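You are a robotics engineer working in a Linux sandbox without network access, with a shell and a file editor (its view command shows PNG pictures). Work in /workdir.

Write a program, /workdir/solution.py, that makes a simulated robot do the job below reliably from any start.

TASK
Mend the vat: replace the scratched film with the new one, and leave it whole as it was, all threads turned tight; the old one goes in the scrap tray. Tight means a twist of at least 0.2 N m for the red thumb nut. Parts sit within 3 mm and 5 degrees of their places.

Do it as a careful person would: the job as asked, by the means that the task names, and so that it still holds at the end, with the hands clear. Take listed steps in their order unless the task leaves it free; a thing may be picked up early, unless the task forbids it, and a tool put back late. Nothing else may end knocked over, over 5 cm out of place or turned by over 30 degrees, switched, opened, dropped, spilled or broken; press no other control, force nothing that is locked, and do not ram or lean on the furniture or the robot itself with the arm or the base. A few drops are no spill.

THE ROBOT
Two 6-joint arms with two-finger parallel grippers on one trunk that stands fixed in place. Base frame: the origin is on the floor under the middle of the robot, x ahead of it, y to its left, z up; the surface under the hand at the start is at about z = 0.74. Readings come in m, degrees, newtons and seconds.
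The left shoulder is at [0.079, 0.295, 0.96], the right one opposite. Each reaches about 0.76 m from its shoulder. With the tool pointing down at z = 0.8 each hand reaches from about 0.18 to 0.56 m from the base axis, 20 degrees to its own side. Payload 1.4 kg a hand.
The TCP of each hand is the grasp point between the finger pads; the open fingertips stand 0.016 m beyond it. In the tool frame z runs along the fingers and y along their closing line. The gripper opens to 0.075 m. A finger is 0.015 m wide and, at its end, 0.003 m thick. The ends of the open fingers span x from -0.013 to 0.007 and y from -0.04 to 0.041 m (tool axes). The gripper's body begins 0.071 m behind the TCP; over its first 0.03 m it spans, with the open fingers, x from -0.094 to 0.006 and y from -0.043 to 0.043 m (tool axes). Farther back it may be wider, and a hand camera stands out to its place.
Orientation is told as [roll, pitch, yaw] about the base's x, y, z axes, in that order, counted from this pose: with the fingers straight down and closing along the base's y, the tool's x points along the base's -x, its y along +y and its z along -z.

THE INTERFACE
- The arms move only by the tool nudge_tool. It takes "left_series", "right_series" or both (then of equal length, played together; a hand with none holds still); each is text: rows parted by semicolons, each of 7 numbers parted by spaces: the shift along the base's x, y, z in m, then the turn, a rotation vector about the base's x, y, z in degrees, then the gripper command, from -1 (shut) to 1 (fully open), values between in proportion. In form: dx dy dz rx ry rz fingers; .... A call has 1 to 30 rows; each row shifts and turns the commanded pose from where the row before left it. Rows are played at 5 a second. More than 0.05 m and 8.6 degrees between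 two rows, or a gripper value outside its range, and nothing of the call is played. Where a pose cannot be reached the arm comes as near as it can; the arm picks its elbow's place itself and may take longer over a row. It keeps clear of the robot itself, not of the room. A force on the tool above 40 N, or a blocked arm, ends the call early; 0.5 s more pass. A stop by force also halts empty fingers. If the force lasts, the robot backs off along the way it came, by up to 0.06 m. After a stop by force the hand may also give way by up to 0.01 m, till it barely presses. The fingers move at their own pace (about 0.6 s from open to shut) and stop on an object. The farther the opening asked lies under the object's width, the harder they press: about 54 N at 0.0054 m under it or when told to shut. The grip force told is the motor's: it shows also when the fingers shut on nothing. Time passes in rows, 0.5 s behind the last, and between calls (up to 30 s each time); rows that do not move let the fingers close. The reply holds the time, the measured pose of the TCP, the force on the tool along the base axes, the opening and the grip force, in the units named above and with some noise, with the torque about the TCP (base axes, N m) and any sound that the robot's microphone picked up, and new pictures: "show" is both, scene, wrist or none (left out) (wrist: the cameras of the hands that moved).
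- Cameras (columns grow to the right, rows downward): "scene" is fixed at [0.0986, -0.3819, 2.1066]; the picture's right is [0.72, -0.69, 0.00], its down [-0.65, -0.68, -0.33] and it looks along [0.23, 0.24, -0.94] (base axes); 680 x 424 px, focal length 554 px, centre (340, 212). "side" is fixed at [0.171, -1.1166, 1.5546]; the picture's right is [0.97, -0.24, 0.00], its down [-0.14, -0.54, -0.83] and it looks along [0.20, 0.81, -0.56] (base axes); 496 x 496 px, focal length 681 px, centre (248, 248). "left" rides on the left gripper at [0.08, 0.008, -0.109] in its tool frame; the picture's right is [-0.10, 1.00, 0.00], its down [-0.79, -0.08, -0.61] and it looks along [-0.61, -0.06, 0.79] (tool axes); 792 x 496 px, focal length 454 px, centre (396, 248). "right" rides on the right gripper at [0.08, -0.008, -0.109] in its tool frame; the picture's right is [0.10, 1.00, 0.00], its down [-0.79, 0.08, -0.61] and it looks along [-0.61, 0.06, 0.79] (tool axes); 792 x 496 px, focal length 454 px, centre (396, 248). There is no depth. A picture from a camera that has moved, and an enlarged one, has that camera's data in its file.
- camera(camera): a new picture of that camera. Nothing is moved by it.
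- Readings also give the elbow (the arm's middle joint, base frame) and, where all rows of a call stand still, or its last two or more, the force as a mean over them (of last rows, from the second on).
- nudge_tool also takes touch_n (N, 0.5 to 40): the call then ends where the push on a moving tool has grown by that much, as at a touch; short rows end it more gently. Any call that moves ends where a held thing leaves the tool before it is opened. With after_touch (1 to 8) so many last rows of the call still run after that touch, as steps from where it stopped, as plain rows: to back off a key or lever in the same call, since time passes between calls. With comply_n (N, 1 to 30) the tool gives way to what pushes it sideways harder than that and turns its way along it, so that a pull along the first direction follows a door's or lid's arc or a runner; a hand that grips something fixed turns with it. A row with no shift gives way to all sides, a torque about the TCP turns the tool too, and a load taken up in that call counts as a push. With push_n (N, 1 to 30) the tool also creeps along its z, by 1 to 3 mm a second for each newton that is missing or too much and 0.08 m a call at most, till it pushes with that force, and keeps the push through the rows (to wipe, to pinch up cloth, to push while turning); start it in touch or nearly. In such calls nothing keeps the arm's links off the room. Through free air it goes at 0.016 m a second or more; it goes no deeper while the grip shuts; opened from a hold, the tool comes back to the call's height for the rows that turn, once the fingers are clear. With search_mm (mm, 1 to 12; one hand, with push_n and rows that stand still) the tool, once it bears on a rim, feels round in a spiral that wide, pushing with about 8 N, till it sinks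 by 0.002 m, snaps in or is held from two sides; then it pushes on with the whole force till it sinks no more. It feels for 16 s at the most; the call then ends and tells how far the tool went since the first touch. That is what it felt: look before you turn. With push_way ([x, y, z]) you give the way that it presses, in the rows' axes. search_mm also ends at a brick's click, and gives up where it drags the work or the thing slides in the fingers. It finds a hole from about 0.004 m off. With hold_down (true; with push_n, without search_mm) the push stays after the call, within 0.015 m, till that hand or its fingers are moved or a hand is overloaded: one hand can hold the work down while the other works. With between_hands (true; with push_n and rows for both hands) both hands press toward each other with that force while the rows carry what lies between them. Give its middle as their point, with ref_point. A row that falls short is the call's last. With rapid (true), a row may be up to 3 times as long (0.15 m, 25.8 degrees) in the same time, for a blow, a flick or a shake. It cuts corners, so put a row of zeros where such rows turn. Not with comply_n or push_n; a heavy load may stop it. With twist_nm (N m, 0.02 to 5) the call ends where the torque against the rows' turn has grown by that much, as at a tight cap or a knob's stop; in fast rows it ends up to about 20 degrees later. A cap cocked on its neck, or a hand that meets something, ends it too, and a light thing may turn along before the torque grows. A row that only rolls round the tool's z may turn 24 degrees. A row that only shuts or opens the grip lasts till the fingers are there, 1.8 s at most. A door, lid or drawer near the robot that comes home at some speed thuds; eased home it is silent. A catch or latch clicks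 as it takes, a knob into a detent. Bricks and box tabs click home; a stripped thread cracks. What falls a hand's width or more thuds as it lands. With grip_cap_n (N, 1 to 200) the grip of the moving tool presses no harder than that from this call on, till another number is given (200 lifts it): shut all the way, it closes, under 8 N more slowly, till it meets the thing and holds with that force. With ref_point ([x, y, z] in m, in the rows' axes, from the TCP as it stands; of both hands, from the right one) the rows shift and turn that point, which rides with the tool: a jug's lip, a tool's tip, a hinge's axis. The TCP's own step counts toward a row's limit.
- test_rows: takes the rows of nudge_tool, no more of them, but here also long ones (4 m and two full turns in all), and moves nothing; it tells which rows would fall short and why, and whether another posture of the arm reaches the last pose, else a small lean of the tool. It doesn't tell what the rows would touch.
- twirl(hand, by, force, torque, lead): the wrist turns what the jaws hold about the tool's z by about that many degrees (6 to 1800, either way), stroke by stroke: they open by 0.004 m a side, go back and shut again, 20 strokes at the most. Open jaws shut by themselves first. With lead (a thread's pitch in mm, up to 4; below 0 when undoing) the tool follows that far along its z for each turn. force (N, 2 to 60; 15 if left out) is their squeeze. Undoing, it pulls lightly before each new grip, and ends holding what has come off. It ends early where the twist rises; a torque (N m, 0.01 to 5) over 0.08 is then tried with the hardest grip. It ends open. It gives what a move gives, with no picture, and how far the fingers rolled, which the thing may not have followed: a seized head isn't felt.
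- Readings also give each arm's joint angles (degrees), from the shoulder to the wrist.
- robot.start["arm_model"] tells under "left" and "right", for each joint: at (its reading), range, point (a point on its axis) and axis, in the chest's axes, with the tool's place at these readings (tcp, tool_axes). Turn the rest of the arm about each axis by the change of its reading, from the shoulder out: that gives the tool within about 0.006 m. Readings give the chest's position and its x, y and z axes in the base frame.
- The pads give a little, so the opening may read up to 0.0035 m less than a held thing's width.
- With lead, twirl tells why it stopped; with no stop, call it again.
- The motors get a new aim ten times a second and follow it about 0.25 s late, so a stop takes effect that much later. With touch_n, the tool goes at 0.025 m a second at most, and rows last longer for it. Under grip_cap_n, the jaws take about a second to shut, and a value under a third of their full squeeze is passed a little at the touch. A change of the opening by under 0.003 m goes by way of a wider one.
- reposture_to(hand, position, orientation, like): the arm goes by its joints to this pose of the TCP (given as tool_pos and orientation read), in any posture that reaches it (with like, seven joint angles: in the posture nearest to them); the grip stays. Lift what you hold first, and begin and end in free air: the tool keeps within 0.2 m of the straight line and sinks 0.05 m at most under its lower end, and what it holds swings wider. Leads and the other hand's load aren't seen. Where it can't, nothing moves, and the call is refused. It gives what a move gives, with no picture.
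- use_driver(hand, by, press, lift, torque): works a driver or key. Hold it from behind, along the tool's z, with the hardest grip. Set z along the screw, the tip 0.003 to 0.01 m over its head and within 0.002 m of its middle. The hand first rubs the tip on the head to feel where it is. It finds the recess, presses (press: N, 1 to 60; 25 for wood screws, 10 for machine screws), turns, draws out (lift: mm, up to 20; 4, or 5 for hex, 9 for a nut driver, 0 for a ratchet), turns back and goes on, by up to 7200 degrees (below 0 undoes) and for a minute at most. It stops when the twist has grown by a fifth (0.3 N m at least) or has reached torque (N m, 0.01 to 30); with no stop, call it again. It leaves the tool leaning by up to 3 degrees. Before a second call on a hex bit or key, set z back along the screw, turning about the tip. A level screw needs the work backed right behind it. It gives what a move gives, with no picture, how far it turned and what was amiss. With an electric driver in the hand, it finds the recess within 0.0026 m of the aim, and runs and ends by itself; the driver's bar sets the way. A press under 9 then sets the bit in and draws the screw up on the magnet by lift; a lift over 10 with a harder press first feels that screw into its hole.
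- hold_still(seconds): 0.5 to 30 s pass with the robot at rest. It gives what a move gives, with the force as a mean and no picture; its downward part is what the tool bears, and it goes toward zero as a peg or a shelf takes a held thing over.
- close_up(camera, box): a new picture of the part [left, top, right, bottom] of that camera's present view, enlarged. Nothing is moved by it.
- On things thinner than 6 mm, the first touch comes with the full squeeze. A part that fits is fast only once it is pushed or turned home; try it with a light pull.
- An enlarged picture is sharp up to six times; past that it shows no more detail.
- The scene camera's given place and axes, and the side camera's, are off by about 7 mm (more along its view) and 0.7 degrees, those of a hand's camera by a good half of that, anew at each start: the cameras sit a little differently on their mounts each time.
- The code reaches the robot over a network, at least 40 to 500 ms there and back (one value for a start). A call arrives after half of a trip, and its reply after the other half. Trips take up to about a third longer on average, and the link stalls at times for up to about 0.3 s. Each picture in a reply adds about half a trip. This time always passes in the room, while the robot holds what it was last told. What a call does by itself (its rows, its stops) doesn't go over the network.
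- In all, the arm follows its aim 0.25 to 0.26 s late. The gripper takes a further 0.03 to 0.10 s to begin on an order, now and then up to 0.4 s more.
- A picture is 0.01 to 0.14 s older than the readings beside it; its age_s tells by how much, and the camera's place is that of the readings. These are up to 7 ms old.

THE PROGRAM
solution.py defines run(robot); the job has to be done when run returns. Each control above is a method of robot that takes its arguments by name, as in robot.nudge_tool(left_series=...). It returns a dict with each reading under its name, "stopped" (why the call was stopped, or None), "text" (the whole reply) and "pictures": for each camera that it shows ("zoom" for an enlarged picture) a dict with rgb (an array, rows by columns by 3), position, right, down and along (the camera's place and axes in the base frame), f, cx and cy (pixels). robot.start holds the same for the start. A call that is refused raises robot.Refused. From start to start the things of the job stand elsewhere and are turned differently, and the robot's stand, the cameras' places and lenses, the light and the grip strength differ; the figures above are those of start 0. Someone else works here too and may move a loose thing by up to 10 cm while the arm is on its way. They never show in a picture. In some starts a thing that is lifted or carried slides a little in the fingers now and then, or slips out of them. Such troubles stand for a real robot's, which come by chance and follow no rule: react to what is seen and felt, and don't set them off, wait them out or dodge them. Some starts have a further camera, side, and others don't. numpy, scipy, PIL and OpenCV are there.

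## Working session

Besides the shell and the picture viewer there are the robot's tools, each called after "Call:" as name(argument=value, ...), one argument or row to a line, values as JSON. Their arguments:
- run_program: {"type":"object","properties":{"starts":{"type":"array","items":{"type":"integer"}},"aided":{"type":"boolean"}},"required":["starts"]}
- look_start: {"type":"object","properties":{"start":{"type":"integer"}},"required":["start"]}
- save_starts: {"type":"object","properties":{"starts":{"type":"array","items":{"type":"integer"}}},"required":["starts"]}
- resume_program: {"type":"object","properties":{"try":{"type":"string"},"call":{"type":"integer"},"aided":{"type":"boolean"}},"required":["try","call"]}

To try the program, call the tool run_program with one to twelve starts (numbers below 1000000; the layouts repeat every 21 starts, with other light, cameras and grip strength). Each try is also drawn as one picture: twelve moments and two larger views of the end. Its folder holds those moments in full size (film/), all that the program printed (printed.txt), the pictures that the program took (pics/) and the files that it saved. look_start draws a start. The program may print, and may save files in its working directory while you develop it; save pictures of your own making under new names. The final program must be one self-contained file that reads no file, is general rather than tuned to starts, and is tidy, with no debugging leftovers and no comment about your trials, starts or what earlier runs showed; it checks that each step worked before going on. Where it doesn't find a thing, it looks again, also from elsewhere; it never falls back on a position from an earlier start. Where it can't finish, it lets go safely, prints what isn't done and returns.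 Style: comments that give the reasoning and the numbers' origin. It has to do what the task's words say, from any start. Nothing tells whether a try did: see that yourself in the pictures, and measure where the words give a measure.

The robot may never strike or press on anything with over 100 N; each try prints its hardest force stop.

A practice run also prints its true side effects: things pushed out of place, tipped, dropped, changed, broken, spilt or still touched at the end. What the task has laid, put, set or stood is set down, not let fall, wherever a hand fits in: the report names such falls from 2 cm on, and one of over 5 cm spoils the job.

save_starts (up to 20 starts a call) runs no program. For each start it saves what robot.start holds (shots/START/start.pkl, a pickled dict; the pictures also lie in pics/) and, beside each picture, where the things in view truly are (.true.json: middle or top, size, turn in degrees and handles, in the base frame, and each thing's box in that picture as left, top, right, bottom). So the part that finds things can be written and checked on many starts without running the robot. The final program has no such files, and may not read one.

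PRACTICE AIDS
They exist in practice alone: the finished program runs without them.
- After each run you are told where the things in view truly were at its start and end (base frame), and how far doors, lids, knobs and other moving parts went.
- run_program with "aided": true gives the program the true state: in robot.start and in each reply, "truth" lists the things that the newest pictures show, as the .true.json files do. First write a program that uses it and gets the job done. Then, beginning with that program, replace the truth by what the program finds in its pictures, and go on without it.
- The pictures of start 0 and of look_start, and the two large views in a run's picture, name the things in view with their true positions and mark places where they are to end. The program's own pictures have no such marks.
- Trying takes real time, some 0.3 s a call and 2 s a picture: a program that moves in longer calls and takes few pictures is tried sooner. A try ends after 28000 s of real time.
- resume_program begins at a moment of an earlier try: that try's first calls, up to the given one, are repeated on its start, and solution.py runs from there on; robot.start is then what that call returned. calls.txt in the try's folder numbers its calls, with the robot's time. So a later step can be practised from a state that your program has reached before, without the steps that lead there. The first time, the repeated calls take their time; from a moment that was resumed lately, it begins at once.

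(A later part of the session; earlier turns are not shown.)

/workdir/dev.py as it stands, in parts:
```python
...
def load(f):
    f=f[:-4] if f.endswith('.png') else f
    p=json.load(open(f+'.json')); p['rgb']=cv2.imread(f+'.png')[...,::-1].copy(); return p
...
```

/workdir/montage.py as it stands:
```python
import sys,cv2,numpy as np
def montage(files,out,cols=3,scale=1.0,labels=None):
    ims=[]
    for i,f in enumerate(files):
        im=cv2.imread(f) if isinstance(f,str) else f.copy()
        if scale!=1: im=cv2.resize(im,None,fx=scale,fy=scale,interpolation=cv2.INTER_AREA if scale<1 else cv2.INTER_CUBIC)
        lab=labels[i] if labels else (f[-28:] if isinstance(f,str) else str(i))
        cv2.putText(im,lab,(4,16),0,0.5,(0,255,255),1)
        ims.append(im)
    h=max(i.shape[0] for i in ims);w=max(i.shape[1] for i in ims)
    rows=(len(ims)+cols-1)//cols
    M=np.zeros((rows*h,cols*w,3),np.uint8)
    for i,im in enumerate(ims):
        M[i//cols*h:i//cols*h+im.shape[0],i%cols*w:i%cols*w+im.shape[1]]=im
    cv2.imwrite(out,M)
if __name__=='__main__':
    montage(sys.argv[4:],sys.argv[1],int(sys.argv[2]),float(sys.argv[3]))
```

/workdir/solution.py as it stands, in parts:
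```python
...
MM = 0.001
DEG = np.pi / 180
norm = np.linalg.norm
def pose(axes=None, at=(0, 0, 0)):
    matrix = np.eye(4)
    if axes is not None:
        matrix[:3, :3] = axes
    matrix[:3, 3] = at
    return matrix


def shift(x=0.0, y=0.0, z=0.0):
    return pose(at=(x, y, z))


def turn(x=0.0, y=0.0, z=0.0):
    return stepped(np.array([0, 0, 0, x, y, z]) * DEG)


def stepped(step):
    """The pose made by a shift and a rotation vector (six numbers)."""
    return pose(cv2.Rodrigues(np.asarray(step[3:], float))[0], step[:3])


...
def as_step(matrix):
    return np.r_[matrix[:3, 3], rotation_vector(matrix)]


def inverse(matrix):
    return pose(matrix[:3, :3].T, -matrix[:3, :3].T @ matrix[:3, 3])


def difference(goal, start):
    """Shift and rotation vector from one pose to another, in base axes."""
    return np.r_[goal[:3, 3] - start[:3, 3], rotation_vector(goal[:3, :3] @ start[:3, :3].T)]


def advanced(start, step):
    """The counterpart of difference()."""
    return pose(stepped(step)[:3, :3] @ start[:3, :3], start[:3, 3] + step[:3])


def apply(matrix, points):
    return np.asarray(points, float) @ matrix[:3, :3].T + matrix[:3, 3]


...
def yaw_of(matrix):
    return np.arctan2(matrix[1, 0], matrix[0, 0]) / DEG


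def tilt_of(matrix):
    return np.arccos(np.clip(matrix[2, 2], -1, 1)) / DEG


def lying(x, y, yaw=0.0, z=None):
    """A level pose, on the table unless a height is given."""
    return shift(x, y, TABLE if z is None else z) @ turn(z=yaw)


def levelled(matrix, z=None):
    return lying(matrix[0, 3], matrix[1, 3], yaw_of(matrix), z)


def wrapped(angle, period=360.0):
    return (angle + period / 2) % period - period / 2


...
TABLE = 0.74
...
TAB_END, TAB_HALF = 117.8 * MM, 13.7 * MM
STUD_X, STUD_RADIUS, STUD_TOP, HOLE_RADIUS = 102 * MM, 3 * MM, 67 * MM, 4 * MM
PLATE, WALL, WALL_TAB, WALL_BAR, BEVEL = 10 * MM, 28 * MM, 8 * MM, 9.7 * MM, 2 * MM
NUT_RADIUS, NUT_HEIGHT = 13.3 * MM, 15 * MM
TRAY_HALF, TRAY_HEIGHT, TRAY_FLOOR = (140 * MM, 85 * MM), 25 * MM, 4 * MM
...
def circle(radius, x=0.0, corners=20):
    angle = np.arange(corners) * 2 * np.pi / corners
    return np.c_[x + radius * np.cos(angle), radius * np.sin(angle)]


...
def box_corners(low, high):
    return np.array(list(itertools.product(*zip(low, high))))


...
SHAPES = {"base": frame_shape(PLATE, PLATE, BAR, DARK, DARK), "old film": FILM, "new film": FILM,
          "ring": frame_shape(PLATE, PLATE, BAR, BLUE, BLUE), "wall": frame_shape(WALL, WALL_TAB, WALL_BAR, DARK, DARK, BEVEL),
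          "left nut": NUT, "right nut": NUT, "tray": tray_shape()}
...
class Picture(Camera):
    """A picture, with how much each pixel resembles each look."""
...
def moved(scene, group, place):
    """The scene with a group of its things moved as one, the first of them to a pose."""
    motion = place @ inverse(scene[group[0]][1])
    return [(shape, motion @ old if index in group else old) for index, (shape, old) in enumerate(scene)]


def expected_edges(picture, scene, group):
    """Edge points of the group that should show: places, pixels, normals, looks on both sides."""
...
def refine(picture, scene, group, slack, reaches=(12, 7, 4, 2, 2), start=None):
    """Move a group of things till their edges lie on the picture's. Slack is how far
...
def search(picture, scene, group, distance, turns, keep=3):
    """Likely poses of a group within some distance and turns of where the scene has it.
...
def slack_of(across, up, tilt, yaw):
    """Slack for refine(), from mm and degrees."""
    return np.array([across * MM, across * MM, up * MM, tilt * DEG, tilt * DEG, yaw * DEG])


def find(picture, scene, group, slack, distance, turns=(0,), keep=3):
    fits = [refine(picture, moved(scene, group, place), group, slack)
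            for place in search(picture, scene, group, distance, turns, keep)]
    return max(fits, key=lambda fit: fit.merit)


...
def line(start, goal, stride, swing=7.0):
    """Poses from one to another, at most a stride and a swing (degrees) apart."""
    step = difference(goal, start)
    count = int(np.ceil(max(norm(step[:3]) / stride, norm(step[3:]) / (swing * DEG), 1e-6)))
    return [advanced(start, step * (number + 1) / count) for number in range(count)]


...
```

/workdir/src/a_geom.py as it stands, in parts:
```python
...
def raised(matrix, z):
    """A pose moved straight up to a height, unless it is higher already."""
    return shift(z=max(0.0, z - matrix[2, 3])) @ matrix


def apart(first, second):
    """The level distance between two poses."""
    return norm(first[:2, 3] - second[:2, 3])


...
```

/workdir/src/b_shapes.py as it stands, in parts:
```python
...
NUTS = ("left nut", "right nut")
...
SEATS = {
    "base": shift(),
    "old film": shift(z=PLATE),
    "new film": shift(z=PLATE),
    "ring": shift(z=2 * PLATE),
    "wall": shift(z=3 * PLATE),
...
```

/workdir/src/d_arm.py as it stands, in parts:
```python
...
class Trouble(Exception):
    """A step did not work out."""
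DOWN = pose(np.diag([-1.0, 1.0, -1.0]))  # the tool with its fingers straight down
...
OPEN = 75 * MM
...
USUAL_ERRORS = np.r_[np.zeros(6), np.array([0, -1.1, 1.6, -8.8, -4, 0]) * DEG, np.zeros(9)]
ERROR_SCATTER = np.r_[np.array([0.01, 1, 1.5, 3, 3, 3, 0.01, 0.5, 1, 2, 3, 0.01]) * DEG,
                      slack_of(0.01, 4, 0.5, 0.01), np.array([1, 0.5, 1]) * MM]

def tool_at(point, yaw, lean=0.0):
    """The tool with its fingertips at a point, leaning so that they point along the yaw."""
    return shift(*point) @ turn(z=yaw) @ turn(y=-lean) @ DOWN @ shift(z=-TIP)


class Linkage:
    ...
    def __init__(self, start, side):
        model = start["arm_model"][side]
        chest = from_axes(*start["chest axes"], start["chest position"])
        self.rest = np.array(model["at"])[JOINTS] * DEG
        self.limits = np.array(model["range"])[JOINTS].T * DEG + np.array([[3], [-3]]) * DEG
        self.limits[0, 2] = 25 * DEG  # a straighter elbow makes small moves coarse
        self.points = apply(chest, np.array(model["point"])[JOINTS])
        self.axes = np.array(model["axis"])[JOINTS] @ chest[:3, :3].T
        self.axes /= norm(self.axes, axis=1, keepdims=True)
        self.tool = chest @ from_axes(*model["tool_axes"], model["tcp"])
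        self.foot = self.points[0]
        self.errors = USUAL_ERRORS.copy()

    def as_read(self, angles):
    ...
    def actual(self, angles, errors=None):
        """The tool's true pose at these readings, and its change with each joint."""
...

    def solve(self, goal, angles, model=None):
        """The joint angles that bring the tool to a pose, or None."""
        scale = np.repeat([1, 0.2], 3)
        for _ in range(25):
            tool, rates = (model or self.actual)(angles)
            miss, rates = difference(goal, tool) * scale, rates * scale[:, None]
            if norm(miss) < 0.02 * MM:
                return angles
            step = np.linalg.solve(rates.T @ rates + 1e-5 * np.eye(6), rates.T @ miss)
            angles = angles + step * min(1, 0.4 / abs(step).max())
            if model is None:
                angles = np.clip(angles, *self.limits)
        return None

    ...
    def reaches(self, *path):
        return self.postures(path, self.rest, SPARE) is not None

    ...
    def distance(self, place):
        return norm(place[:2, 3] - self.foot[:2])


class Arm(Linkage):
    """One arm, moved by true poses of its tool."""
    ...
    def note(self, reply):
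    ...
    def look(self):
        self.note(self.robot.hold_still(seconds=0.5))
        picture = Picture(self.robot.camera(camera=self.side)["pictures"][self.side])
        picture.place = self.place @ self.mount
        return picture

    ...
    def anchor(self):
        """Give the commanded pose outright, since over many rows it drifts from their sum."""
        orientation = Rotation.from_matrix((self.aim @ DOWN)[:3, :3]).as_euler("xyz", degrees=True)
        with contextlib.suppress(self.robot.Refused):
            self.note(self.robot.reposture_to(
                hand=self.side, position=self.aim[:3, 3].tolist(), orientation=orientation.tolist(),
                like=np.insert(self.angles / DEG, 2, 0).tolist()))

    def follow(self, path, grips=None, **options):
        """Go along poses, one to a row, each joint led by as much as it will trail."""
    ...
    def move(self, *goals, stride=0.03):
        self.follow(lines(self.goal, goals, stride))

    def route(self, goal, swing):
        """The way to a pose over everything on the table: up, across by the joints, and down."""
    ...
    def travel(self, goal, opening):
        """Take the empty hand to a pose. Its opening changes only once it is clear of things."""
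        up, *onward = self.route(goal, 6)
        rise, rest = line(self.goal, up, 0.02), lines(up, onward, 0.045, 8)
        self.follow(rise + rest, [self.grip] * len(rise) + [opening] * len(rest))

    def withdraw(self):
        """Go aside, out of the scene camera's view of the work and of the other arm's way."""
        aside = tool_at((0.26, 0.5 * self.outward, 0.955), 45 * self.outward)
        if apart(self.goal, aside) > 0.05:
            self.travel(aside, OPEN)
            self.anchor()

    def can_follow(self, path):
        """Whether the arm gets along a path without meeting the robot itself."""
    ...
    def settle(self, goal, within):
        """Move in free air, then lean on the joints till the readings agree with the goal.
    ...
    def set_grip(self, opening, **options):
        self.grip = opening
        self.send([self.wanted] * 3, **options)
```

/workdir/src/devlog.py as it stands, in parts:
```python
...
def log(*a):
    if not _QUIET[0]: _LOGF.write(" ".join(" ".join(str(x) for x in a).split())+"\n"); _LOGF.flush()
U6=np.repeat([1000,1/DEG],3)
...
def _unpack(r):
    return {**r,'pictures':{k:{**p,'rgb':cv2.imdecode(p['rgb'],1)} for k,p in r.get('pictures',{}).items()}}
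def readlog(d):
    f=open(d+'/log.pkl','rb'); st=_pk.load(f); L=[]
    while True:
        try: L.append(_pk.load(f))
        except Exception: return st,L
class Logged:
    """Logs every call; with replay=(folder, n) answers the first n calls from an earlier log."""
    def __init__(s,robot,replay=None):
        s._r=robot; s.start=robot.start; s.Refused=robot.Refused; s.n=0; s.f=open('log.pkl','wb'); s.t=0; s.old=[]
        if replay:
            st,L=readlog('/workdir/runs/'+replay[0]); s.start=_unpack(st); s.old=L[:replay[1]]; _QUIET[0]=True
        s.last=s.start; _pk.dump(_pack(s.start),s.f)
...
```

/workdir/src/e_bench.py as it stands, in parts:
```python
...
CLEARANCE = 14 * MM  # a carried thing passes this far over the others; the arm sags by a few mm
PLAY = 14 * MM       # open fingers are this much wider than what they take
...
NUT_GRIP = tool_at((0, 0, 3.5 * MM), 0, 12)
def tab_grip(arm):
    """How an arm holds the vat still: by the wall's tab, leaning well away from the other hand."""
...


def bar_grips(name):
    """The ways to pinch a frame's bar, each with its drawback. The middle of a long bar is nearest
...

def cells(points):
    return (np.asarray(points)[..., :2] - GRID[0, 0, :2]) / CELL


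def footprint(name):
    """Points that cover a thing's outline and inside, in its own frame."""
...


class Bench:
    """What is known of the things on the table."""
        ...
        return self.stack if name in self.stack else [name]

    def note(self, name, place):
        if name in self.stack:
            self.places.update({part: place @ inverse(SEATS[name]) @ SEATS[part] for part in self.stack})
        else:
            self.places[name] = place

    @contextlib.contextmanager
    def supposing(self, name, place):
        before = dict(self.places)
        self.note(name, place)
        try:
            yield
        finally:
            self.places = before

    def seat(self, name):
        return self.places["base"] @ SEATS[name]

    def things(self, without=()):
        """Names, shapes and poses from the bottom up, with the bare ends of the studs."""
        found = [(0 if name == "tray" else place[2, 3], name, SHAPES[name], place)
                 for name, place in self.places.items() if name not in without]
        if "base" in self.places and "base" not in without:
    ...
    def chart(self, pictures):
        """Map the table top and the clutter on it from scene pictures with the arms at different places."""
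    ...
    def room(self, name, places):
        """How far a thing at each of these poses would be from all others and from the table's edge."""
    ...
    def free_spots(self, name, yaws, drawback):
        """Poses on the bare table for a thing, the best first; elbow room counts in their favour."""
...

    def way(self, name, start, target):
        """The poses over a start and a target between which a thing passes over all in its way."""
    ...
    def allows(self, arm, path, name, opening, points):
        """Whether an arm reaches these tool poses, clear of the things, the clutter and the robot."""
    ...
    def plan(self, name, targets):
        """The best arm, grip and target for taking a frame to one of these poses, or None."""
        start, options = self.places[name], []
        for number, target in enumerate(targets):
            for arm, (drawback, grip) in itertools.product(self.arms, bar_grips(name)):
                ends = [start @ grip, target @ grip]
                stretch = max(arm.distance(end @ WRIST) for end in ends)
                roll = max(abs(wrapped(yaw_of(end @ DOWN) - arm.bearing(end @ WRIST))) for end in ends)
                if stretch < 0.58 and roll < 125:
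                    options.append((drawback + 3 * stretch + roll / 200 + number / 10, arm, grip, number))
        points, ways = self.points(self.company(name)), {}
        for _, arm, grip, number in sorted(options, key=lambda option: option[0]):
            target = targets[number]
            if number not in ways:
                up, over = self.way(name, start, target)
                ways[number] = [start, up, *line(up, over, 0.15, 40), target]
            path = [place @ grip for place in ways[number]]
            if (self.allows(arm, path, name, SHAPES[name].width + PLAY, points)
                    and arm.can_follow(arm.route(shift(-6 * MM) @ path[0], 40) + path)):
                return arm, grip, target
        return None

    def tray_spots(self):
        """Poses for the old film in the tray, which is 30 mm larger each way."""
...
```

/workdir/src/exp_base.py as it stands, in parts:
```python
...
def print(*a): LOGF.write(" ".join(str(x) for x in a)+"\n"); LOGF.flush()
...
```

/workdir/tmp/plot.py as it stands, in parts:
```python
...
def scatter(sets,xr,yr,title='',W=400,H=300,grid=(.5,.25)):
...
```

```bash
cd /workdir && cat > src/f_eyes.py <<'E'
# ----------------------------------------------------------------------------
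# Looking: the scene camera tells roughly where things are, the hand cameras exactly.
# ----------------------------------------------------------------------------

FOUND = 0.42  # a right pose has 0.6 to 0.85 of its edges in the picture, a wrong one about 0.3

# Views of the vat for measuring an arm: fingertips short of it and over the table, swing, lean.
VIEWS = ((0.09, 0.145, 0, 20), (0.05, 0.10, 65, 5), (0.09, 0.11, 0, 30), (0.05, 0.10, -65, 5))


def vantage(arm, place, short, height, swing, lean):
    """A tool pose in reach from which the hand's camera sees a place."""
    bearing = arm.bearing(place)
    for nearer in (0, 0.02, -0.02, 0.04, -0.04, 0.07, -0.07, 0.1, 0.15, 0.2):
        spot = lying(*place[:2, 3], bearing) @ shift(-nearer) @ turn(z=swing) @ tool_at((-short, 0, height), 0, lean)
        if arm.reaches(spot) and arm.can_follow(arm.route(shift(-8 * MM) @ spot, 25)):
            return spot
    raise Trouble(f"the {arm.side} hand gets no view of {place[:2, 3].round(2)}")


class Eyes:
    """Keeps the bench up to date from pictures."""

    def __init__(self, robot, bench):
        self.robot, self.bench = robot, bench
        self.first = Picture(robot.start["pictures"]["scene"])

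    def overview(self):
        return Picture(self.robot.camera(camera="scene")["pictures"]["scene"])

    def survey(self, *names):
        """With the arms out of the way, check where these things are, and seek those that are gone."""
        for arm in self.bench.arms:
            arm.withdraw()
        for name in names:
            if name not in self.bench.places or not self.confirm(name, self.bench.places[name]):
                self.seek(name)

    def confirm(self, name, place):
        """Whether an enlarged scene picture shows a thing at about this pose."""
        reach = SHAPES[name].half + 0.03
        pixels = self.first.pixels(apply(place, box_corners((*-reach, 0), (*reach, 0.06))))
        box = np.clip([pixels.min(0), pixels.max(0)], 0, self.first.size).astype(int)
        if (box[1] - box[0]).min() < 16:
            return False
        picture = Picture(self.robot.close_up(camera="scene", box=box.ravel().tolist())["pictures"]["zoom"])
        with self.bench.supposing(name, place):
            scene, group = self.bench.scene(self.bench.company(name))
        fit = find(picture, scene, group, slack_of(10, 0.1, 1, 5), 0.015, keep=1)
        log('confirm', name, round(fit.merit, 2), fit.count, fit.place[:3, 3] * 1000, round(yaw_of(fit.place), 1), round(tilt_of(fit.place), 1))
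        if fit.merit > FOUND:
            self.bench.note(name, fit.place)
        return fit.merit > FOUND

    def candidates(self, picture, name, slack):
        """The likeliest poses of a thing anywhere on the table. Its twin is masked out."""
        places = self.bench.places
        yaw = yaw_of(places.get(name, places.get("base", turn(z=-90))))
        start = lying(0.45, 0.05, yaw)
        company = self.bench.company(name)
        with self.bench.supposing(name, start):
            scene = [(SHAPES[part], self.bench.places[part]) for part in company]
        group = list(range(len(scene)))
        scene += [(SHAPES[other], place) for other, place in places.items() if other not in company
                  and (other.split()[-1] == name.split()[-1] or (name in NUTS and other == "tray"))]
        fits = sorted((refine(picture, moved(scene, group, place), group, slack, (7, 4, 2, 2))
                       for place in search(picture, scene, group, 0.45, turns_of(name, 90), 10)),
                      key=lambda fit: -fit.merit)
        return [fit for i, fit in enumerate(fits) if all(apart(fit.place, better.place) > 0.015 for better in fits[:i])]

    def seek(self, name):
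        """Search the scene picture for a thing, and if it is not there, sweep the table with the hands' cameras."""
        if any(self.confirm(name, fit.place)
               for fit in self.candidates(self.overview(), name, slack_of(15, 0.1, 0.1, 8))[:3]):
            return
        for arm in self.bench.arms:
            for x, y in ((0.36, 0.36), (0.3, 0.2), (0.55, 0.25), (0.45, 0.05)):
                arm.travel(vantage(arm, lying(x, y * arm.outward), 0.02, 0.2, 0, 5), OPEN)
                best = self.candidates(arm.look(), name, slack_of(20, 10, 3, 8))[0]
                log('sweep', name, round(best.merit, 2), best.count, best.place[:3, 3] * 1000)
                if best.merit > FOUND + 0.1 and best.count > 0.25 * len(SHAPES[name].edges):
                    self.bench.note(name, best.place)
                    arm.withdraw()
                    return
            arm.withdraw()
        raise Trouble(f"the {name} is nowhere to be seen")

    def see(self, picture, name):
        """Measure a thing in a hand camera's picture. Tells how far it was from where it was thought."""
        scene, group = self.bench.scene(self.bench.company(name))
        lone_nut = name in NUTS and len(group) == 1
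        slack = slack_of(10, 1, 0.3, 0.1) if lone_nut else slack_of(10, 3, 0.7, 4)
        fit = max(refine(picture, scene, group, slack, (16, 10, 6, 3, 2, 2)),
                  find(picture, scene, group, slack, 0.025, keep=2), key=lambda fit: fit.merit)
        log('see', self.robot.n, name, round(fit.merit, 2), fit.count, difference(fit.place, scene[group[0]][1]) * U6, 'sd', np.diag(fit.spread) ** .5 * U6, 'z', round(fit.place[2, 3] * 1000, 1))
        snap(picture, scene, group, fit.place, self.robot.n, name)
        if fit.merit < FOUND:
            raise Trouble(f"the {name} is not where it was")
        self.bench.note(self.bench.company(name)[0], fit.place)
        return apart(fit.place, scene[group[0]][1])

    def see_alone(self, picture, name, place, slack):
        """Measure one thing by itself, whatever it lies on or is held by."""
        before, self.bench.places[name] = self.bench.places[name], place
        scene, group = self.bench.scene([name])
        self.bench.places[name] = before
        fit = max((refine(picture, scene, group, slack, reaches) for reaches in ((7, 4, 2, 2), (28, 18, 10, 6, 3, 2, 2))),
                  key=lambda fit: fit.merit)
        log('alone', self.robot.n, name, round(fit.merit, 2), fit.count, as_step(inverse(place) @ fit.place) * U6, 'sd', np.diag(fit.spread) ** .5 * U6)
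        snap(picture, scene, group, fit.place, self.robot.n, name + ' alone')
        if fit.merit < FOUND:
            raise Trouble(f"the {name} does not show where it should be")
        return fit.place

    def see_load(self, arm):
        """Measure how the carried thing sits in the fingers, as it may have slid. Gives the picture."""
        picture = arm.look()
        slack = slack_of(2, 1, 2, 0.1) if arm.held in NUTS else slack_of(3, 2, 3, 1.5)
        place = self.see_alone(picture, arm.held, arm.place @ arm.load, slack)
        arm.load = inverse(arm.place) @ place
        self.bench.note(arm.held, place)
        return picture

    def calibrate(self, arm, level):
        """Fit an arm's errors so that the vat stays put in views from several sides, and lies
        where the scene camera has it. Level says that it is known to stand flat on the table."""
        self.survey("base")
        vat, views = levelled(self.bench.places["base"]), []
        self.bench.note("base", vat)
        for view in VIEWS:
            arm.travel(vantage(arm, vat, *view), OPEN)
            picture = arm.look()
            scene, group = self.bench.scene(self.bench.stack)
            fit = find(picture, scene, group, slack_of(20, 20, 6, 6), 0.07, (-6, 0, 6))
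            log('view', self.robot.n, round(fit.merit, 2), fit.count, difference(fit.place, vat) * U6)
            snap(picture, scene, group, fit.place, self.robot.n, 'view')
            if fit.merit < FOUND:
                raise Trouble("the vat is not where it was")
            views.append((arm.angles, inverse(arm.place) @ fit.place))
            misfit = arm.fit_errors(views, vat, slack_of(1, 0.2, 0.1, 0.4) if level else slack_of(1, 4, 3, 0.4))
        seen = arm.place @ views[-1][1]
        log('calib', arm.side, round(misfit, 1), 'tilt', round(tilt_of(seen), 1), arm.errors[:12] / DEG, arm.errors[12:18] * U6, arm.errors[18:] * 1000)
        self.survey("base")
        if misfit > 3 or apart(self.bench.places["base"], vat) > 5 * MM:
            raise Trouble("the vat moved while it was being measured")
        self.bench.note("base", seen)


E
cat > src/g_job.py <<'E'
# ----------------------------------------------------------------------------
# The job
# ----------------------------------------------------------------------------

PITCH = 1 * MM  # the studs are M6
THREAD = 6.0    # turns from where a nut catches to where it is tight
TIGHT = 0.42    # N m as read: the 0.2 asked for, with room for the wrist's friction and noise
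SWINGS = ((-100, 100), (-90, 90), (-100, 60), (-60, 100), (-60, 60), (-100, 20), (-20, 100), (-35, 35))
EASING = np.cumsum([0.5] + [1] * 7 + [0.5]) / 8  # a stroke in nine rows, gentle at both ends


def spiral(radius, loops, wobble):
    """Small level shifts and turns for feeling a hole onto a stud, loop by loop from the middle out."""
    for loop in range(loops):
        phases = loop + np.arange(1, 11) / 10
        yield [np.array([size * np.cos(angle), size * np.sin(angle), 0, 0, 0, wobble * DEG * np.sin(1.7 * angle)])
               for size, angle in zip(radius * (phases + 0.4) / (loops + 0.4), 2 * np.pi * phases)]


class Turner:
    """An arm that turns a nut on its stud in strokes. Its yaws count from the arm's bearing."""

    def __init__(self, arm, seat):
        self.arm = arm
        self.centre(seat)
        for self.low, self.high in SWINGS:
            sweep = [self.at(yaw, 0) for yaw in np.linspace(self.low, self.high, 11)]
            if arm.reaches(*sweep) and arm.can_follow(arm.route(sweep[0], 30) + sweep):
                return
        raise Trouble(f"the {arm.side} hand has no room to turn the nut")

    def centre(self, seat):
        self.seat = lying(*seat[:2, 3], self.arm.bearing(seat), seat[2, 3])

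    def nut_at(self, yaw, turns):
        """The nut's pose when it is undone by so many turns."""
        return self.seat @ shift(z=turns * PITCH) @ turn(z=yaw)

    def at(self, yaw, turns):
        return self.nut_at(yaw, np.clip(turns, 0, THREAD + 0.5)) @ NUT_GRIP

    def sweep(self, end, turns, rise=0.0):
        start = wrapped(yaw_of(self.arm.goal @ DOWN) - yaw_of(self.seat))
        return [self.at(start + (end - start) * share, turns + rise * share) for share in EASING]

    def regrip(self, yaw, turns, anchor=False, force=200):
        """Open, swing back round the nut and take it anew."""
        arm = self.arm
        arm.follow([arm.goal] * 2 + self.sweep(yaw, turns), [2 * NUT_RADIUS + 10 * MM] * 11, rapid=True)
        state(arm, 'open')
        if anchor:
            arm.anchor()
        arm.set_grip(0, grip_cap_n=force)
        if arm.opening < 1.5 * NUT_RADIUS:
            raise Trouble("the nut is not between the fingers")


class Job:
    """The steps of mending the vat. Each can be begun again after a mishap."""

    def __init__(self, robot):
        self.arms = [Arm(robot, "left"), Arm(robot, "right")]
        self.bench = Bench(self.arms)
        self.eyes = Eyes(robot, self.bench)
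        self.home = None                        # where the vat stood
        self.undone = dict.fromkeys(NUTS, 0.0)  # turns

    def steps(self):
        left, right = self.arms
        return [("find the things", self.find_things),
                ("bring the vat in reach of both hands", self.bring_vat_in_reach),
                ("measure the left arm", self.eyes.calibrate, left, True),
                ("measure the right arm", self.eyes.calibrate, right, True),
                ("take off the left nut", self.take_nut_off, left),
                ("take off the right nut", self.take_nut_off, right),
                ("take off the wall", self.put_aside, "wall"),
                ("take off the sealing ring", self.put_aside, "ring"),
                ("put the old film in the tray", self.scrap_old_film),
                ("put on the new film", self.put_on, "new film"),
                ("put on the sealing ring", self.put_on, "ring"),
                ("put on the wall", self.put_on, "wall"),
                ("screw the left nut tight", self.screw_nut_on, left),
                ("screw the right nut tight", self.screw_nut_on, right),
                ("put the vat back", self.put_vat_back),
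                ("check the result", self.check_result)]

    def run(self, first=0):
        steps = self.steps()
        for number, (title, *step) in list(enumerate(steps))[first:]:
            checkpoint(self, number, title)
            if not self.persist(title, *step):
                with contextlib.suppress(Trouble):
                    self.let_go()
                print("Not done:", "; ".join(title for title, *_ in steps[number:]))
                return
        print("The vat is mended.")

    def persist(self, title, step, *arguments):
        for attempt in range(6):
            try:
                if attempt:
                    self.let_go()
                    self.look_round()
                step(*arguments)
                return True
            except Trouble as trouble:
                print(f"Could not {title} this time: {trouble}.")
                log('TROUBLE', title, trouble)
        return False

    # --- Getting back to a known state

    def let_go(self):
        """Set down what is carried, and take both hands away."""
        for arm in sorted(self.arms, key=lambda arm: arm.held is None):
            if arm.held and arm.opening > SHAPES[arm.held].width / 2:
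                with contextlib.suppress(Trouble):
                    self.lay_down(arm)
            if arm.grip == 0:
                self.release(arm)
            arm.withdraw()

    def look_round(self):
        self.eyes.survey(*(name for name in self.bench.places if name not in self.bench.stack[1:]))

    # --- Taking and putting

    def other(self, arm):
        return self.arms[arm is self.arms[0]]

    def take(self, arm, name, grip, width=None):
        """Look at a thing from just over the grip, go down and shut the fingers on it."""
        width = width or SHAPES[name].width
        arm.travel(shift(z=0.05) @ self.bench.places[name] @ grip, width + PLAY)
        if self.eyes.see(arm.look(), name) > 0.01:
            arm.move(shift(z=0.05) @ self.bench.places[name] @ grip)
            self.eyes.see(arm.look(), name)
        goal = self.bench.places[name] @ grip
        arm.move(shift(z=0.03) @ goal)
        arm.settle(goal, 0.8 * MM)
        before = arm.place
        arm.set_grip(0, grip_cap_n=200)
        state(arm, 'took ' + name)
        if abs(arm.opening - width) > 4 * MM:
            raise Trouble(f"the fingers missed the {name}")
        # Shutting centres the thing between the fingers.
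        return shift(y=-(inverse(before) @ goal)[1, 3]) @ inverse(before) @ self.bench.places[name]

    def pick_up(self, arm, name, grip):
        arm.load = self.take(arm, name, grip)
        arm.held = name

    def move_load(self, arm, *places, stride=0.025):
        """Move the carried thing through these poses of its own."""
        try:
            arm.move(*(place @ inverse(arm.load) for place in places), stride=stride)
        finally:
            self.bench.note(arm.held, arm.place @ arm.load)
        state(arm, 'moved ' + arm.held)
        if arm.opening < SHAPES[arm.held].width / 2:
            raise Trouble(f"the {arm.held} slipped from the fingers")

    def carry(self, arm, target):
        """Lift the carried thing straight up, and bring it over a target."""
        up, over = self.bench.way(arm.held, arm.goal @ arm.load, target)
        self.move_load(arm, up, stride=8 * MM)
        self.move_load(arm, over)

    def set_down(self, arm, target):
        """Lower the carried thing till it rests, and let go. The soft arm takes up the last 2 mm."""
        name = arm.held
        self.move_load(arm, shift(z=8 * MM) @ target, shift(z=-2 * MM) @ target, stride=0.01)
        if self.bench.places[name][2, 3] > target[2, 3] + 8 * MM:
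            raise Trouble(f"something lies under the {name}")
        self.release(arm)
        self.bench.note(name, target)
        self.eyes.see(arm.look(), name)

    def release(self, arm):
        """Open the fingers, and lift them clear."""
        arm.held = None
        arm.set_grip(arm.opening + PLAY)
        arm.trim = np.zeros(6)
        arm.move(shift(z=0.05) @ arm.place, stride=0.012)

    def lay_down(self, arm):
        """Put the carried thing on a free spot of the table close by."""
        name, start = arm.held, arm.place @ arm.load
        points, grip = self.bench.points(self.bench.company(name)), inverse(arm.load)
        for spot in self.bench.free_spots(name, yaw_of(start) + np.array(turns_of(name, 30, 30)),
                                          lambda spot: apart(spot, start) + abs(arm.distance(spot) - 0.35))[:200]:
            if name in NUTS:
                spot = spot @ turn(z=arm.bearing(spot) - yaw_of(spot @ grip @ DOWN))
            up, over = self.bench.way(name, start, spot)
            path = [place @ grip for place in (up, *line(up, over, 0.15, 40), spot)]
            if (self.bench.allows(arm, path[-2:], name, SHAPES[name].width + PLAY, points)
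                    and arm.can_follow(path + [shift(-0.015) @ path[-1]])):
                self.carry(arm, spot)
                self.set_down(arm, spot)
                return
        raise Trouble(f"there is no room for the {name}")

    def fetch(self, name, targets):
        """Bring a frame over the best of some targets, by way of the table if no one grip suits both ends."""
        bench = self.bench
        for arm in self.arms:
            arm.withdraw()
        with bench.apart_from_stack(name):
            plan = bench.plan(name, targets)
            stop = None if plan else self.stopover(name, targets)
        arm, grip, target = plan or stop
        self.pick_up(arm, name, grip)
        bench.stack = [part for part in bench.stack if part != name]
        self.carry(arm, target)
        if plan:
            return arm, target
        self.set_down(arm, target)
        return self.fetch(name, targets)

    def stopover(self, name, targets):
        bench, start = self.bench, self.bench.places[name]
        for spot in bench.free_spots(name, yaw_of(start) + np.array(turns_of(name, 60, 20)),
                                     lambda spot: apart(spot, start) + apart(spot, targets[0]))[:300:3]:
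            with bench.supposing(name, spot):
                onward = bench.plan(name, targets)
            plan = onward and bench.plan(name, [spot])
            if plan:
                return plan
        raise Trouble(f"no grip takes the {name} to its place")

    # --- The vat as a whole

    def find_things(self):
        self.eyes.survey("base", "tray", "new film")
        self.bench.chart([self.eyes.first, self.eyes.overview()])
        self.home = levelled(self.bench.places["base"])
        self.eyes.calibrate(min(self.arms, key=lambda arm: arm.distance(self.home)), False)

    def workable(self, place):
        """Whether with the vat here each hand can turn its nut, and hold the vat for the other."""
        points = self.bench.points(self.bench.stack)
        for arm in self.arms:
            seat = place @ SEATS[arm.side + " nut"]
            nut = lying(*seat[:2, 3], arm.bearing(seat), seat[2, 3]) @ shift(0.01)
            for path in ([place @ SEATS["wall"] @ tab_grip(arm)], [nut @ turn(z=yaw) @ NUT_GRIP for yaw in (-90, 0, 90)]):
                if not self.bench.allows(arm, path, "wall", 2 * TAB_HALF + PLAY, points):
                    return False
        return True

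    def films_can_be_swapped(self, place):
        """Whether with the vat here one grip takes each film all the way."""
        bench = self.bench
        with bench.supposing("base", place), bench.apart_from_stack(*bench.stack[1:]):
            bench.places = {name: bench.places[name] for name in ("base", "old film", "new film", "tray")}
            return bench.plan("old film", bench.tray_spots()) and bench.plan("new film", [bench.seat("new film")])

    def bring_vat_in_reach(self):
        """Move the vat to where both hands work on it with ease, unless it stands flat at such a place."""
        bench = self.bench
        start = bench.places["base"]

        def strain(place):
            stretches = [arm.distance(place @ SEATS[arm.side + " nut"]) for arm in self.arms]
            return sum(abs(stretch - 0.41) for stretch in stretches) + abs(yaw_of(place) + 90) / 500

        if tilt_of(start) < 1.3 and self.workable(start) and self.films_can_be_swapped(start):
            return
        spots = bench.free_spots("base", range(-120, -29, 10), lambda spot: strain(spot) + 0.4 * apart(spot, start))
        for choosy in (True, False):
            for spot in itertools.islice(filter(self.workable, spots), 60):
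                if (not choosy or self.films_can_be_swapped(spot)) and self.move_vat([spot]):
                    return
        if not self.workable(start):
            raise Trouble("there is no place where both hands reach the vat")

    def move_vat(self, spots):
        plan = self.bench.plan("wall", [spot @ SEATS["wall"] for spot in spots])
        if plan:
            arm, grip, target = plan
            log('move vat', arm.side, target[:2, 3] * 1000, yaw_of(target))
            self.other(arm).withdraw()
            self.pick_up(arm, "wall", grip)
            self.carry(arm, target)
            self.set_down(arm, target)
        return plan is not None

    def put_vat_back(self):
        """Back to where it stood, or as near to that as leaves it clear of other things."""
        spots = [shift(x, y) @ self.home for x in (0, -0.015, 0.015) for y in (0, -0.015, 0.015)]
        place = self.bench.places["base"]
        if apart(place, self.home) > 0.01 or abs(wrapped(yaw_of(place) - yaw_of(self.home))) > 5:
            for arm in self.arms:
                arm.withdraw()
            if not self.move_vat([spot for spot, room in zip(spots, self.bench.room("base", spots)) if room > 0]):
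                raise Trouble("the vat's place is taken")

    def check_result(self):
        self.eyes.survey("base", "tray", "old film")
        self.scrap_old_film()
        for arm in self.arms:
            arm.withdraw()

    # --- The frames

    def put_aside(self, name):
        """Lift a frame off the studs and lay it on the table; if room is short, the ring goes on the wall."""
        bench = self.bench
        start = bench.places[name]
        if name not in bench.stack and bench.room(name, [start])[0] > 0:
            return
        with bench.apart_from_stack(name):
            spots = bench.free_spots(name, yaw_of(start) + np.array(turns_of(name, 45, 15)), lambda spot: (
                apart(spot, start) + abs(wrapped(yaw_of(spot) - yaw_of(start))) / 600
                + min(abs(arm.distance(spot) - 0.4) for arm in self.arms)))[:120:4]
        if name == "ring":
            spots.append(levelled(bench.places["wall"], TABLE + WALL))
        arm, spot = self.fetch(name, spots)
        picture = self.eyes.see_load(arm)
        if spot[2, 3] > TABLE + PLATE:
            self.eyes.see(picture, "wall")
            spot = bench.places["wall"] @ shift(z=WALL)
        self.set_down(arm, spot)

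    def old_film_is_in_tray(self):
        inside = inverse(self.bench.places["tray"]) @ self.bench.places["old film"]
        return tilt_of(inside) < 3 and (abs(apply(inside, footprint("old film"))[:, :2]) < TRAY_HALF).all()

    def scrap_old_film(self):
        if self.old_film_is_in_tray():
            return
        self.eyes.survey("tray")
        arm, planned = self.fetch("old film", self.bench.tray_spots())
        self.eyes.see(self.eyes.see_load(arm), "tray")
        self.set_down(arm, min(self.bench.tray_spots(), key=lambda spot: norm(difference(spot, planned))))
        if not self.old_film_is_in_tray():
            raise Trouble("the old film does not lie flat in the tray")

    def put_on(self, name):
        """Thread a frame onto both studs and lower it to its seat."""
        bench = self.bench
        arm, _ = self.fetch(name, [bench.seat(name)])
        underside = WALL - WALL_TAB if name == "wall" else 0.0
        drop = STUD_TOP - underside - SEATS[name][2, 3]  # from resting on the studs' ends to the seat

        def height():
            """How far the higher of the two holes is over its seat."""
            inside = inverse(bench.seat(name)) @ arm.place @ arm.load
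            log('   height', as_step(inside) * U6, 'drop', drop * 1000)
            return apply(inside, [(STUD_X, 0, 0), (-STUD_X, 0, 0)])[:, 2].max()

        for _ in range(5):
            self.eyes.see(self.eyes.see_load(arm), "base")
            self.feel_onto_studs(arm, shift(z=drop) @ bench.seat(name), lambda: height() < drop - 4 * MM)
            for level in (max(drop - 0.018, 0), -2 * MM):
                if height() < drop - 4 * MM:
                    self.lower_along_studs(arm, shift(z=level) @ bench.seat(name))
                if height() > level + 6 * MM:
                    break
            if height() < 3 * MM:
                break
            self.lower_along_studs(arm, shift(z=drop + CLEARANCE) @ bench.seat(name))
        else:
            raise Trouble(f"the {name} does not go onto the studs")
        place = arm.place @ arm.load
        self.release(arm)
        place = self.eyes.see_alone(arm.look(), name, place, slack_of(3, 4, 2, 2))
        bench.note(name, place)
        if abs(place[2, 3] - bench.seat(name)[2, 3]) > 4 * MM or apart(place, bench.seat(name)) > 0.012:
            raise Trouble(f"the {name} does not sit on its seat")
        bench.stack.append(name)
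        bench.note(name, place)

    def feel_onto_studs(self, arm, resting, is_on):
        """Set the carried thing on the studs' ends, and rub it round on them till it drops.
        Aiming 7 mm too deep presses with about 3 N. The holes have only 1 mm of play, less than
        the arm's backlash."""
        grip = inverse(arm.load)
        arm.settle(shift(z=3 * MM) @ resting @ grip, 0.6 * MM)
        pressed = shift(z=-7 * MM) @ resting
        self.move_load(arm, pressed, stride=2 * MM)
        for loop in spiral(3 * MM, 4, 0.4):
            if is_on():
                return
            arm.follow([advanced(pressed, step) @ grip for step in loop])

    def lower_along_studs(self, arm, level):
        """Move the carried frame to the height and tilt of a pose, staying where the studs hold it."""
        step = difference(arm.place @ arm.load, level) * (1, 1, 0, 0, 0, 1)
        self.move_load(arm, advanced(level, step), stride=5 * MM)

    # --- The nuts

    def hold_vat(self, arm):
        """Hold the vat by a tab: it is so light that it would turn along with a nut."""
        self.other(arm).withdraw()
        self.take(arm, "wall", tab_grip(arm), 2 * TAB_HALF)

    def grip_seated_nut(self, arm, nut):
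        """Look at a nut on its stud, and bring the open fingers round it."""
        turner = Turner(arm, self.bench.seat(nut))
        arm.travel(shift(z=0.03) @ turner.at(0, 0), 2 * NUT_RADIUS + 10 * MM)
        picture = arm.look()
        self.eyes.see(picture, "base")
        rise = shift(z=min(self.undone[nut], THREAD + 0.5) * PITCH)
        place = self.eyes.see_alone(picture, nut, rise @ self.bench.seat(nut), slack_of(1, 0.2, 0.1, 0.1))
        turner.centre(inverse(rise) @ place)
        arm.settle(turner.at(0, self.undone[nut]), 1.5 * MM)
        return turner

    def comes_off(self, arm):
        """Whether the held nut follows a light pull."""
        before, goal = arm.place[2, 3], arm.goal
        arm.move(raised(goal, before + 8 * MM), stride=2.5 * MM)
        state(arm, 'pull %.1f' % ((arm.place[2, 3] - before) * 1000))
        if arm.place[2, 3] > before + 4 * MM:
            return True
        arm.move(raised(goal, before), stride=4 * MM)
        return False

    def take_nut_off(self, arm):
        bench, holder, nut = self.bench, self.other(arm), arm.side + " nut"
        if nut not in bench.stack:
            return
        self.hold_vat(holder)
        turner = self.grip_seated_nut(arm, nut)
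        stroke = (turner.high - turner.low) / 360
        for number in range(int(1.6 * THREAD / stroke)):
            turner.regrip(turner.low, self.undone[nut], anchor=number % 3 == 2)
            arm.follow(turner.sweep(turner.high, self.undone[nut], stroke), rapid=True)
            self.undone[nut] += stroke
            state(arm, 'undone %.2f' % self.undone[nut])
            if self.undone[nut] > THREAD + 0.4 and self.comes_off(arm):
                break
        else:
            raise Trouble(f"the {nut} does not come off")
        bench.stack.remove(nut)
        arm.held, arm.load = nut, inverse(NUT_GRIP)
        self.move_load(arm, shift(z=0.025) @ turner.nut_at(turner.high, 0), shift(z=0.035) @ turner.nut_at(0, 0))
        self.release(holder)
        holder.withdraw()
        self.eyes.see_load(arm)
        self.lay_down(arm)

    def start_nut(self, arm, nut):
        """Set a nut on its stud and turn it till the thread has caught."""
        bench = self.bench
        self.pick_up(arm, nut, self.nut_grip(arm, nut))
        self.move_load(arm, bench.way(nut, bench.places[nut], bench.seat(nut))[0], stride=0.015)
        turner = Turner(arm, bench.seat(nut))
        resting = (STUD_TOP - SEATS[nut][2, 3]) / PITCH  # on the stud's end, in turns
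        self.carry(arm, turner.nut_at(0, 0))
        for _ in range(5):
            self.move_load(arm, *(shift(z=8 * MM) @ turner.nut_at(yaw, resting) for yaw in (0, turner.high)))
            self.eyes.see(self.eyes.see_load(arm), "base")
            turner.centre(bench.seat(nut))

            def inside():
                found = (arm.place @ arm.load)[:3, 3] - turner.seat[:3, 3]
                log('   nut at', found * 1000)
                return found

            self.feel_onto_studs(arm, turner.nut_at(turner.high, resting), lambda: inside()[2] < (resting - 2.5) * PITCH)
            aside = shift(*np.clip(inside()[:2], -2 * MM, 2 * MM) / 2)
            self.move_load(arm, *(aside @ turner.nut_at(yaw, THREAD - 4) for yaw in np.linspace(turner.high, turner.low, 30)))
            if not self.comes_off(arm):
                arm.held = None
                bench.stack.append(nut)
                bench.note("base", bench.places["base"])
                self.undone[nut] = THREAD - (turner.high - turner.low) / 360
                return turner
            self.move_load(arm, shift(z=8 * MM) @ turner.nut_at(turner.low, resting))
        raise Trouble(f"the {nut} does not catch")

    def nut_grip(self, arm, nut):
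        """A grip on a loose nut that is clear of its neighbours, in the nut's frame."""
        place, points = self.bench.places[nut], self.bench.points([nut])
        for swing in (0, 30, -30, 60, -60, 90, -90):
            grip = turn(z=arm.bearing(place) + swing - yaw_of(place)) @ NUT_GRIP
            if (self.bench.allows(arm, [place @ grip], nut, 2 * NUT_RADIUS + PLAY, points)
                    and arm.can_follow(arm.route(place @ grip, 30))):
                return grip
        raise Trouble(f"the {arm.side} hand cannot get at the {nut}")

    def screw_nut_on(self, arm):
        """Run a nut down with a light grip, which slips sooner than it strips the thread, then tighten it."""
        holder, nut = self.other(arm), arm.side + " nut"
        self.hold_vat(holder)
        turner = self.grip_seated_nut(arm, nut) if nut in self.bench.stack else self.start_nut(arm, nut)
        stroke = (turner.high - turner.low) / 360
        for number in range(int(2 * THREAD / stroke)):
            turner.regrip(turner.high, self.undone[nut], anchor=number % 3 == 0, force=25)
            ran = arm.follow(turner.sweep(turner.low, self.undone[nut], -stroke), rapid=True, twist_nm=0.15)
            self.undone[nut] -= stroke * ran
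            state(arm, 'undone %.2f' % self.undone[nut])
            if (not ran or self.undone[nut] < -0.3) and self.tighten(turner):
                break
        else:
            raise Trouble(f"the {nut} does not come tight")
        self.undone[nut] = 0.0
        self.release(arm)
        picture = arm.look()
        self.eyes.see(picture, "base")
        place = self.eyes.see_alone(picture, nut, self.bench.seat(nut), slack_of(0.5, 3, 0.1, 0.1))
        if place[2, 3] > self.bench.seat(nut)[2, 3] + 2.5 * MM:
            raise Trouble(f"the {nut} is stuck short of the wall")
        self.release(holder)

    def tighten(self, turner):
        """Turn on in small steps with the full grip. Tells whether the twist came up to tight."""
        arm = turner.arm
        middle = (turner.low + turner.high) / 2
        turner.regrip(middle + 28, 0)
        for yaw in middle + np.arange(24, -29, -4):
            arm.follow([turner.at(yaw, 0)])
            state(arm, 'tighten')
            if arm.twist > TIGHT:
                return True
        return False


def run(robot):
    Job(robot).run()
E
python3 - <<'E'
def sub(f,a,b):
    f='/workdir/'+f; s=open(f).read(); assert s.count(a)==1,(f,a,s.count(a)); open(f,'w').write(s.replace(a,b))
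sub('src/e_bench.py','''    def seat(self, name):''','''    @contextlib.contextmanager
    def apart_from_stack(self, *names):
        before, self.stack = self.stack, [part for part in self.stack if part not in names]
        try:
            yield
        finally:
            self.stack = before

    def seat(self, name):''')
sub('src/e_bench.py','''def cells(points):''','''def turns_of(name, most, step=10):
    """The turns worth trying for a thing: a nut is the same all round."""
    return [0] if name in NUTS else list(range(-most, most + 1, step))


def cells(points):''')
sub('src/e_bench.py','''itertools.product(self.arms, bar_grips(name))''','''itertools.product(arms, bar_grips(name))''')
sub('src/e_bench.py','''        start, options = self.places[name], []
''','''        start, arms, options = self.places[name], [arm for arm in self.arms if arm.measured], []
''')
sub('src/d_arm.py','''        self.errors = USUAL_ERRORS.copy()
''','''        self.errors, self.measured = USUAL_ERRORS, False
''')
sub('src/d_arm.py','''    def solve(self, goal''','''    def fit_errors(self, views, place, slack):
        """Fit the errors to views (joint angles, pose in the tool frame) of a thing that stands
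        within some slack of a pose. Gives the mean misfit, in units of a view's usual scatter."""
        count = len(USUAL_ERRORS)

        def misfits(values):
            errors, truly = USUAL_ERRORS + values[:count] * ERROR_SCATTER, place @ stepped(values[count:] * slack)
            misses = [difference(self.actual(angles, errors)[0] @ seen, truly) for angles, seen in views]
            return np.r_[values, (misses / slack_of(0.6, 0.25, 0.1, 0.15)).ravel()]

        best = least_squares(misfits, np.zeros(count + 6), diff_step=None, x_scale=1.0, jac=lambda values: slopes(misfits, values))
        self.errors, self.measured = USUAL_ERRORS + best.x[:count] * ERROR_SCATTER, True
        return np.sqrt(2 * best.cost / (6 * len(views)))

    def solve(self, goal''')
s=open('/workdir/src/d_arm.py').read()
a=s.index('        best = least_squares'); b=s.index('    def solve(self, goal')
s=s[:a]+'''        values = np.zeros(count + 6)
        for _ in range(4):
            here = misfits(values)
            slopes = np.array([misfits(values + step) - here for step in 0.2 * np.eye(len(values))]).T / 0.2
            values -= np.linalg.lstsq(slopes, here, rcond=None)[0]
        self.errors, self.measured = USUAL_ERRORS + values[:count] * ERROR_SCATTER, True
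        return norm(misfits(values)) / np.sqrt(6 * len(views))

'''+s[b:]
s=s.replace('slack_of(0.01, 4, 0.5, 0.01)','slack_of(20, 4, 0.5, 1.2)')
open('/workdir/src/d_arm.py','w').write(s)
E
cat >> src/devlog.py <<'E'
def state(L,tag=''):
    r=L.robot.last
    log(' ',L.robot.n,L.robot.t,L.side[0],tag,'miss',np.round(difference(L.place,L.goal)*U6,1),'F',r[L.side+'_wrist_force'],'tz',L.twist,'o',L.opening)
def snap(pic,scene,group,place,n,name):
    _os.makedirs('snap',exist_ok=True)
    im=np.ascontiguousarray((255*(pic.colour[...,::-1]/255.)**.7).astype('uint8'))
    _,uv,_,lk,_=expected_edges(pic,moved(scene,group,place),group)
    for u,l in zip(uv,lk): cv2.circle(im,tuple(np.round(u*8).astype(int)),8,(0,255,0) if l[0]!=l[1] else (255,255,0),-1,cv2.LINE_AA,3)
    f='snap/%04d_%s'%(n,name.replace(' ','_')); cv2.imwrite(f+'.jpg',im)
    key={id(v):k for k,v in SHAPES.items()}
    _pk.dump((pic.place,[(key.get(id(s)) or vars(s),p) for s,p in scene],group,place),open(f+'.pkl','wb'))
_ARMKEYS=('errors','measured','angles','opening','grip','aim','wanted','trim','held','load','mount')
def checkpoint(job,number,title):
    r=job.eyes.robot; log('== STEP',number,title,'call',r.n,'t',r.t,'real',round(_time.time()-_T0))
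    _pk.dump(dict(n=r.n,number=number,arms=[{k:getattr(a,k) for k in _ARMKEYS} for a in job.arms],bench={k:v for k,v in vars(job.bench).items() if k!='arms'},job={k:v for k,v in vars(job).items() if k not in('arms','bench','eyes')}),open('ck%02d.pkl'%number,'wb'))
_T0=_time.time()
E
cat > src/devrun.py <<'E'
def run(robot):
    import traceback
    try:
        if RESUME:
            d='/workdir/runs/'+RESUME[0]; ck=_pk.load(open(d+'/ck%02d.pkl'%RESUME[1],'rb'))
            class _R:
                start=_unpack(_pk.load(open(d+'/log.pkl','rb')))
                def __getattr__(s,k,r=robot): return getattr(r,k)
            robot=Logged(_R()); robot.n=ck['n']; job=Job(robot)
            for a,v in zip(job.arms,ck['arms']): vars(a).update(v)
            vars(job.bench).update(ck['bench']); vars(job).update(ck['job']); job.run(ck['number'])
        else:
            job=Job(Logged(robot)); job.run()
        checkpoint(job,99,'end')
    except Exception: log(traceback.format_exc()); print('CRASH')
E
cat > mk.sh <<'E'
#!/bin/bash
# build the development version: ./mk.sh [run_folder step]
cd /workdir; (cat src/[a-z]_*.py src/devlog.py src/devrun.py; if [ -n "$1" ]; then echo "RESUME=('$1',$2)"; else echo "RESUME=None"; fi) > solution.py; python3 -m py_compile solution.py
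E
./mk.sh; sed -i "s/(FILM,O/(SHAPES['old film'],O/" dev.py; python3 -c "
from dev import *
st,L=readlog('runs/018_start34'); print([(x[1],round(x[3]['real'],1)) for x in L[:5]+L[20:23]+L[-2:]])
st,L=readlog('runs/016_start14')
for n,name,k,r in L[70:79]:
    if name=='nudge_tool': print(n,r['t'],[x.split()[-1] for x in k['left_series'].split(';')][-5:],r['left_opening'],{a:b for a,b in k.items() if 'series' not in a})
"
```

```text
[('nudge_tool', 2.5), ('nudge_tool', 2.9), ('camera', 1.4), ('close_up', 0.7), ('nudge_tool', 2.1), ('nudge_tool', 2.8), ('reposture_to', 0.7), ('nudge_tool', 4.2), ('test_rows', 0.5), ('test_rows', 0.3)]
71 153.3 ['-1.000000', '-1.000000', '-1.000000', '-1.000000', '-1.000000'] 0.0255 {}
73 155.0 ['-0.052632', '-0.052632', '-0.052632', '-0.052632'] 0.0355 {'grip_cap_n': 20}
74 156.2 ['-0.052632', '-0.052632', '-0.052632'] 0.0355 {}
76 160.6 ['-0.052632', '-0.052632', '-1.000000', '-1.000000', '-1.000000'] 0.0263 {'rapid': True}
77 165.1 ['-1.000000', '-1.000000', '-1.000000', '-1.000000', '-1.000000'] 0.0263 {'rapid': True, 'twist_nm': 0.15}
79 169.4 ['-0.052632', '-0.052632', '-1.000000', '-1.000000', '-1.000000'] 0.0259 {'rapid': True}
```

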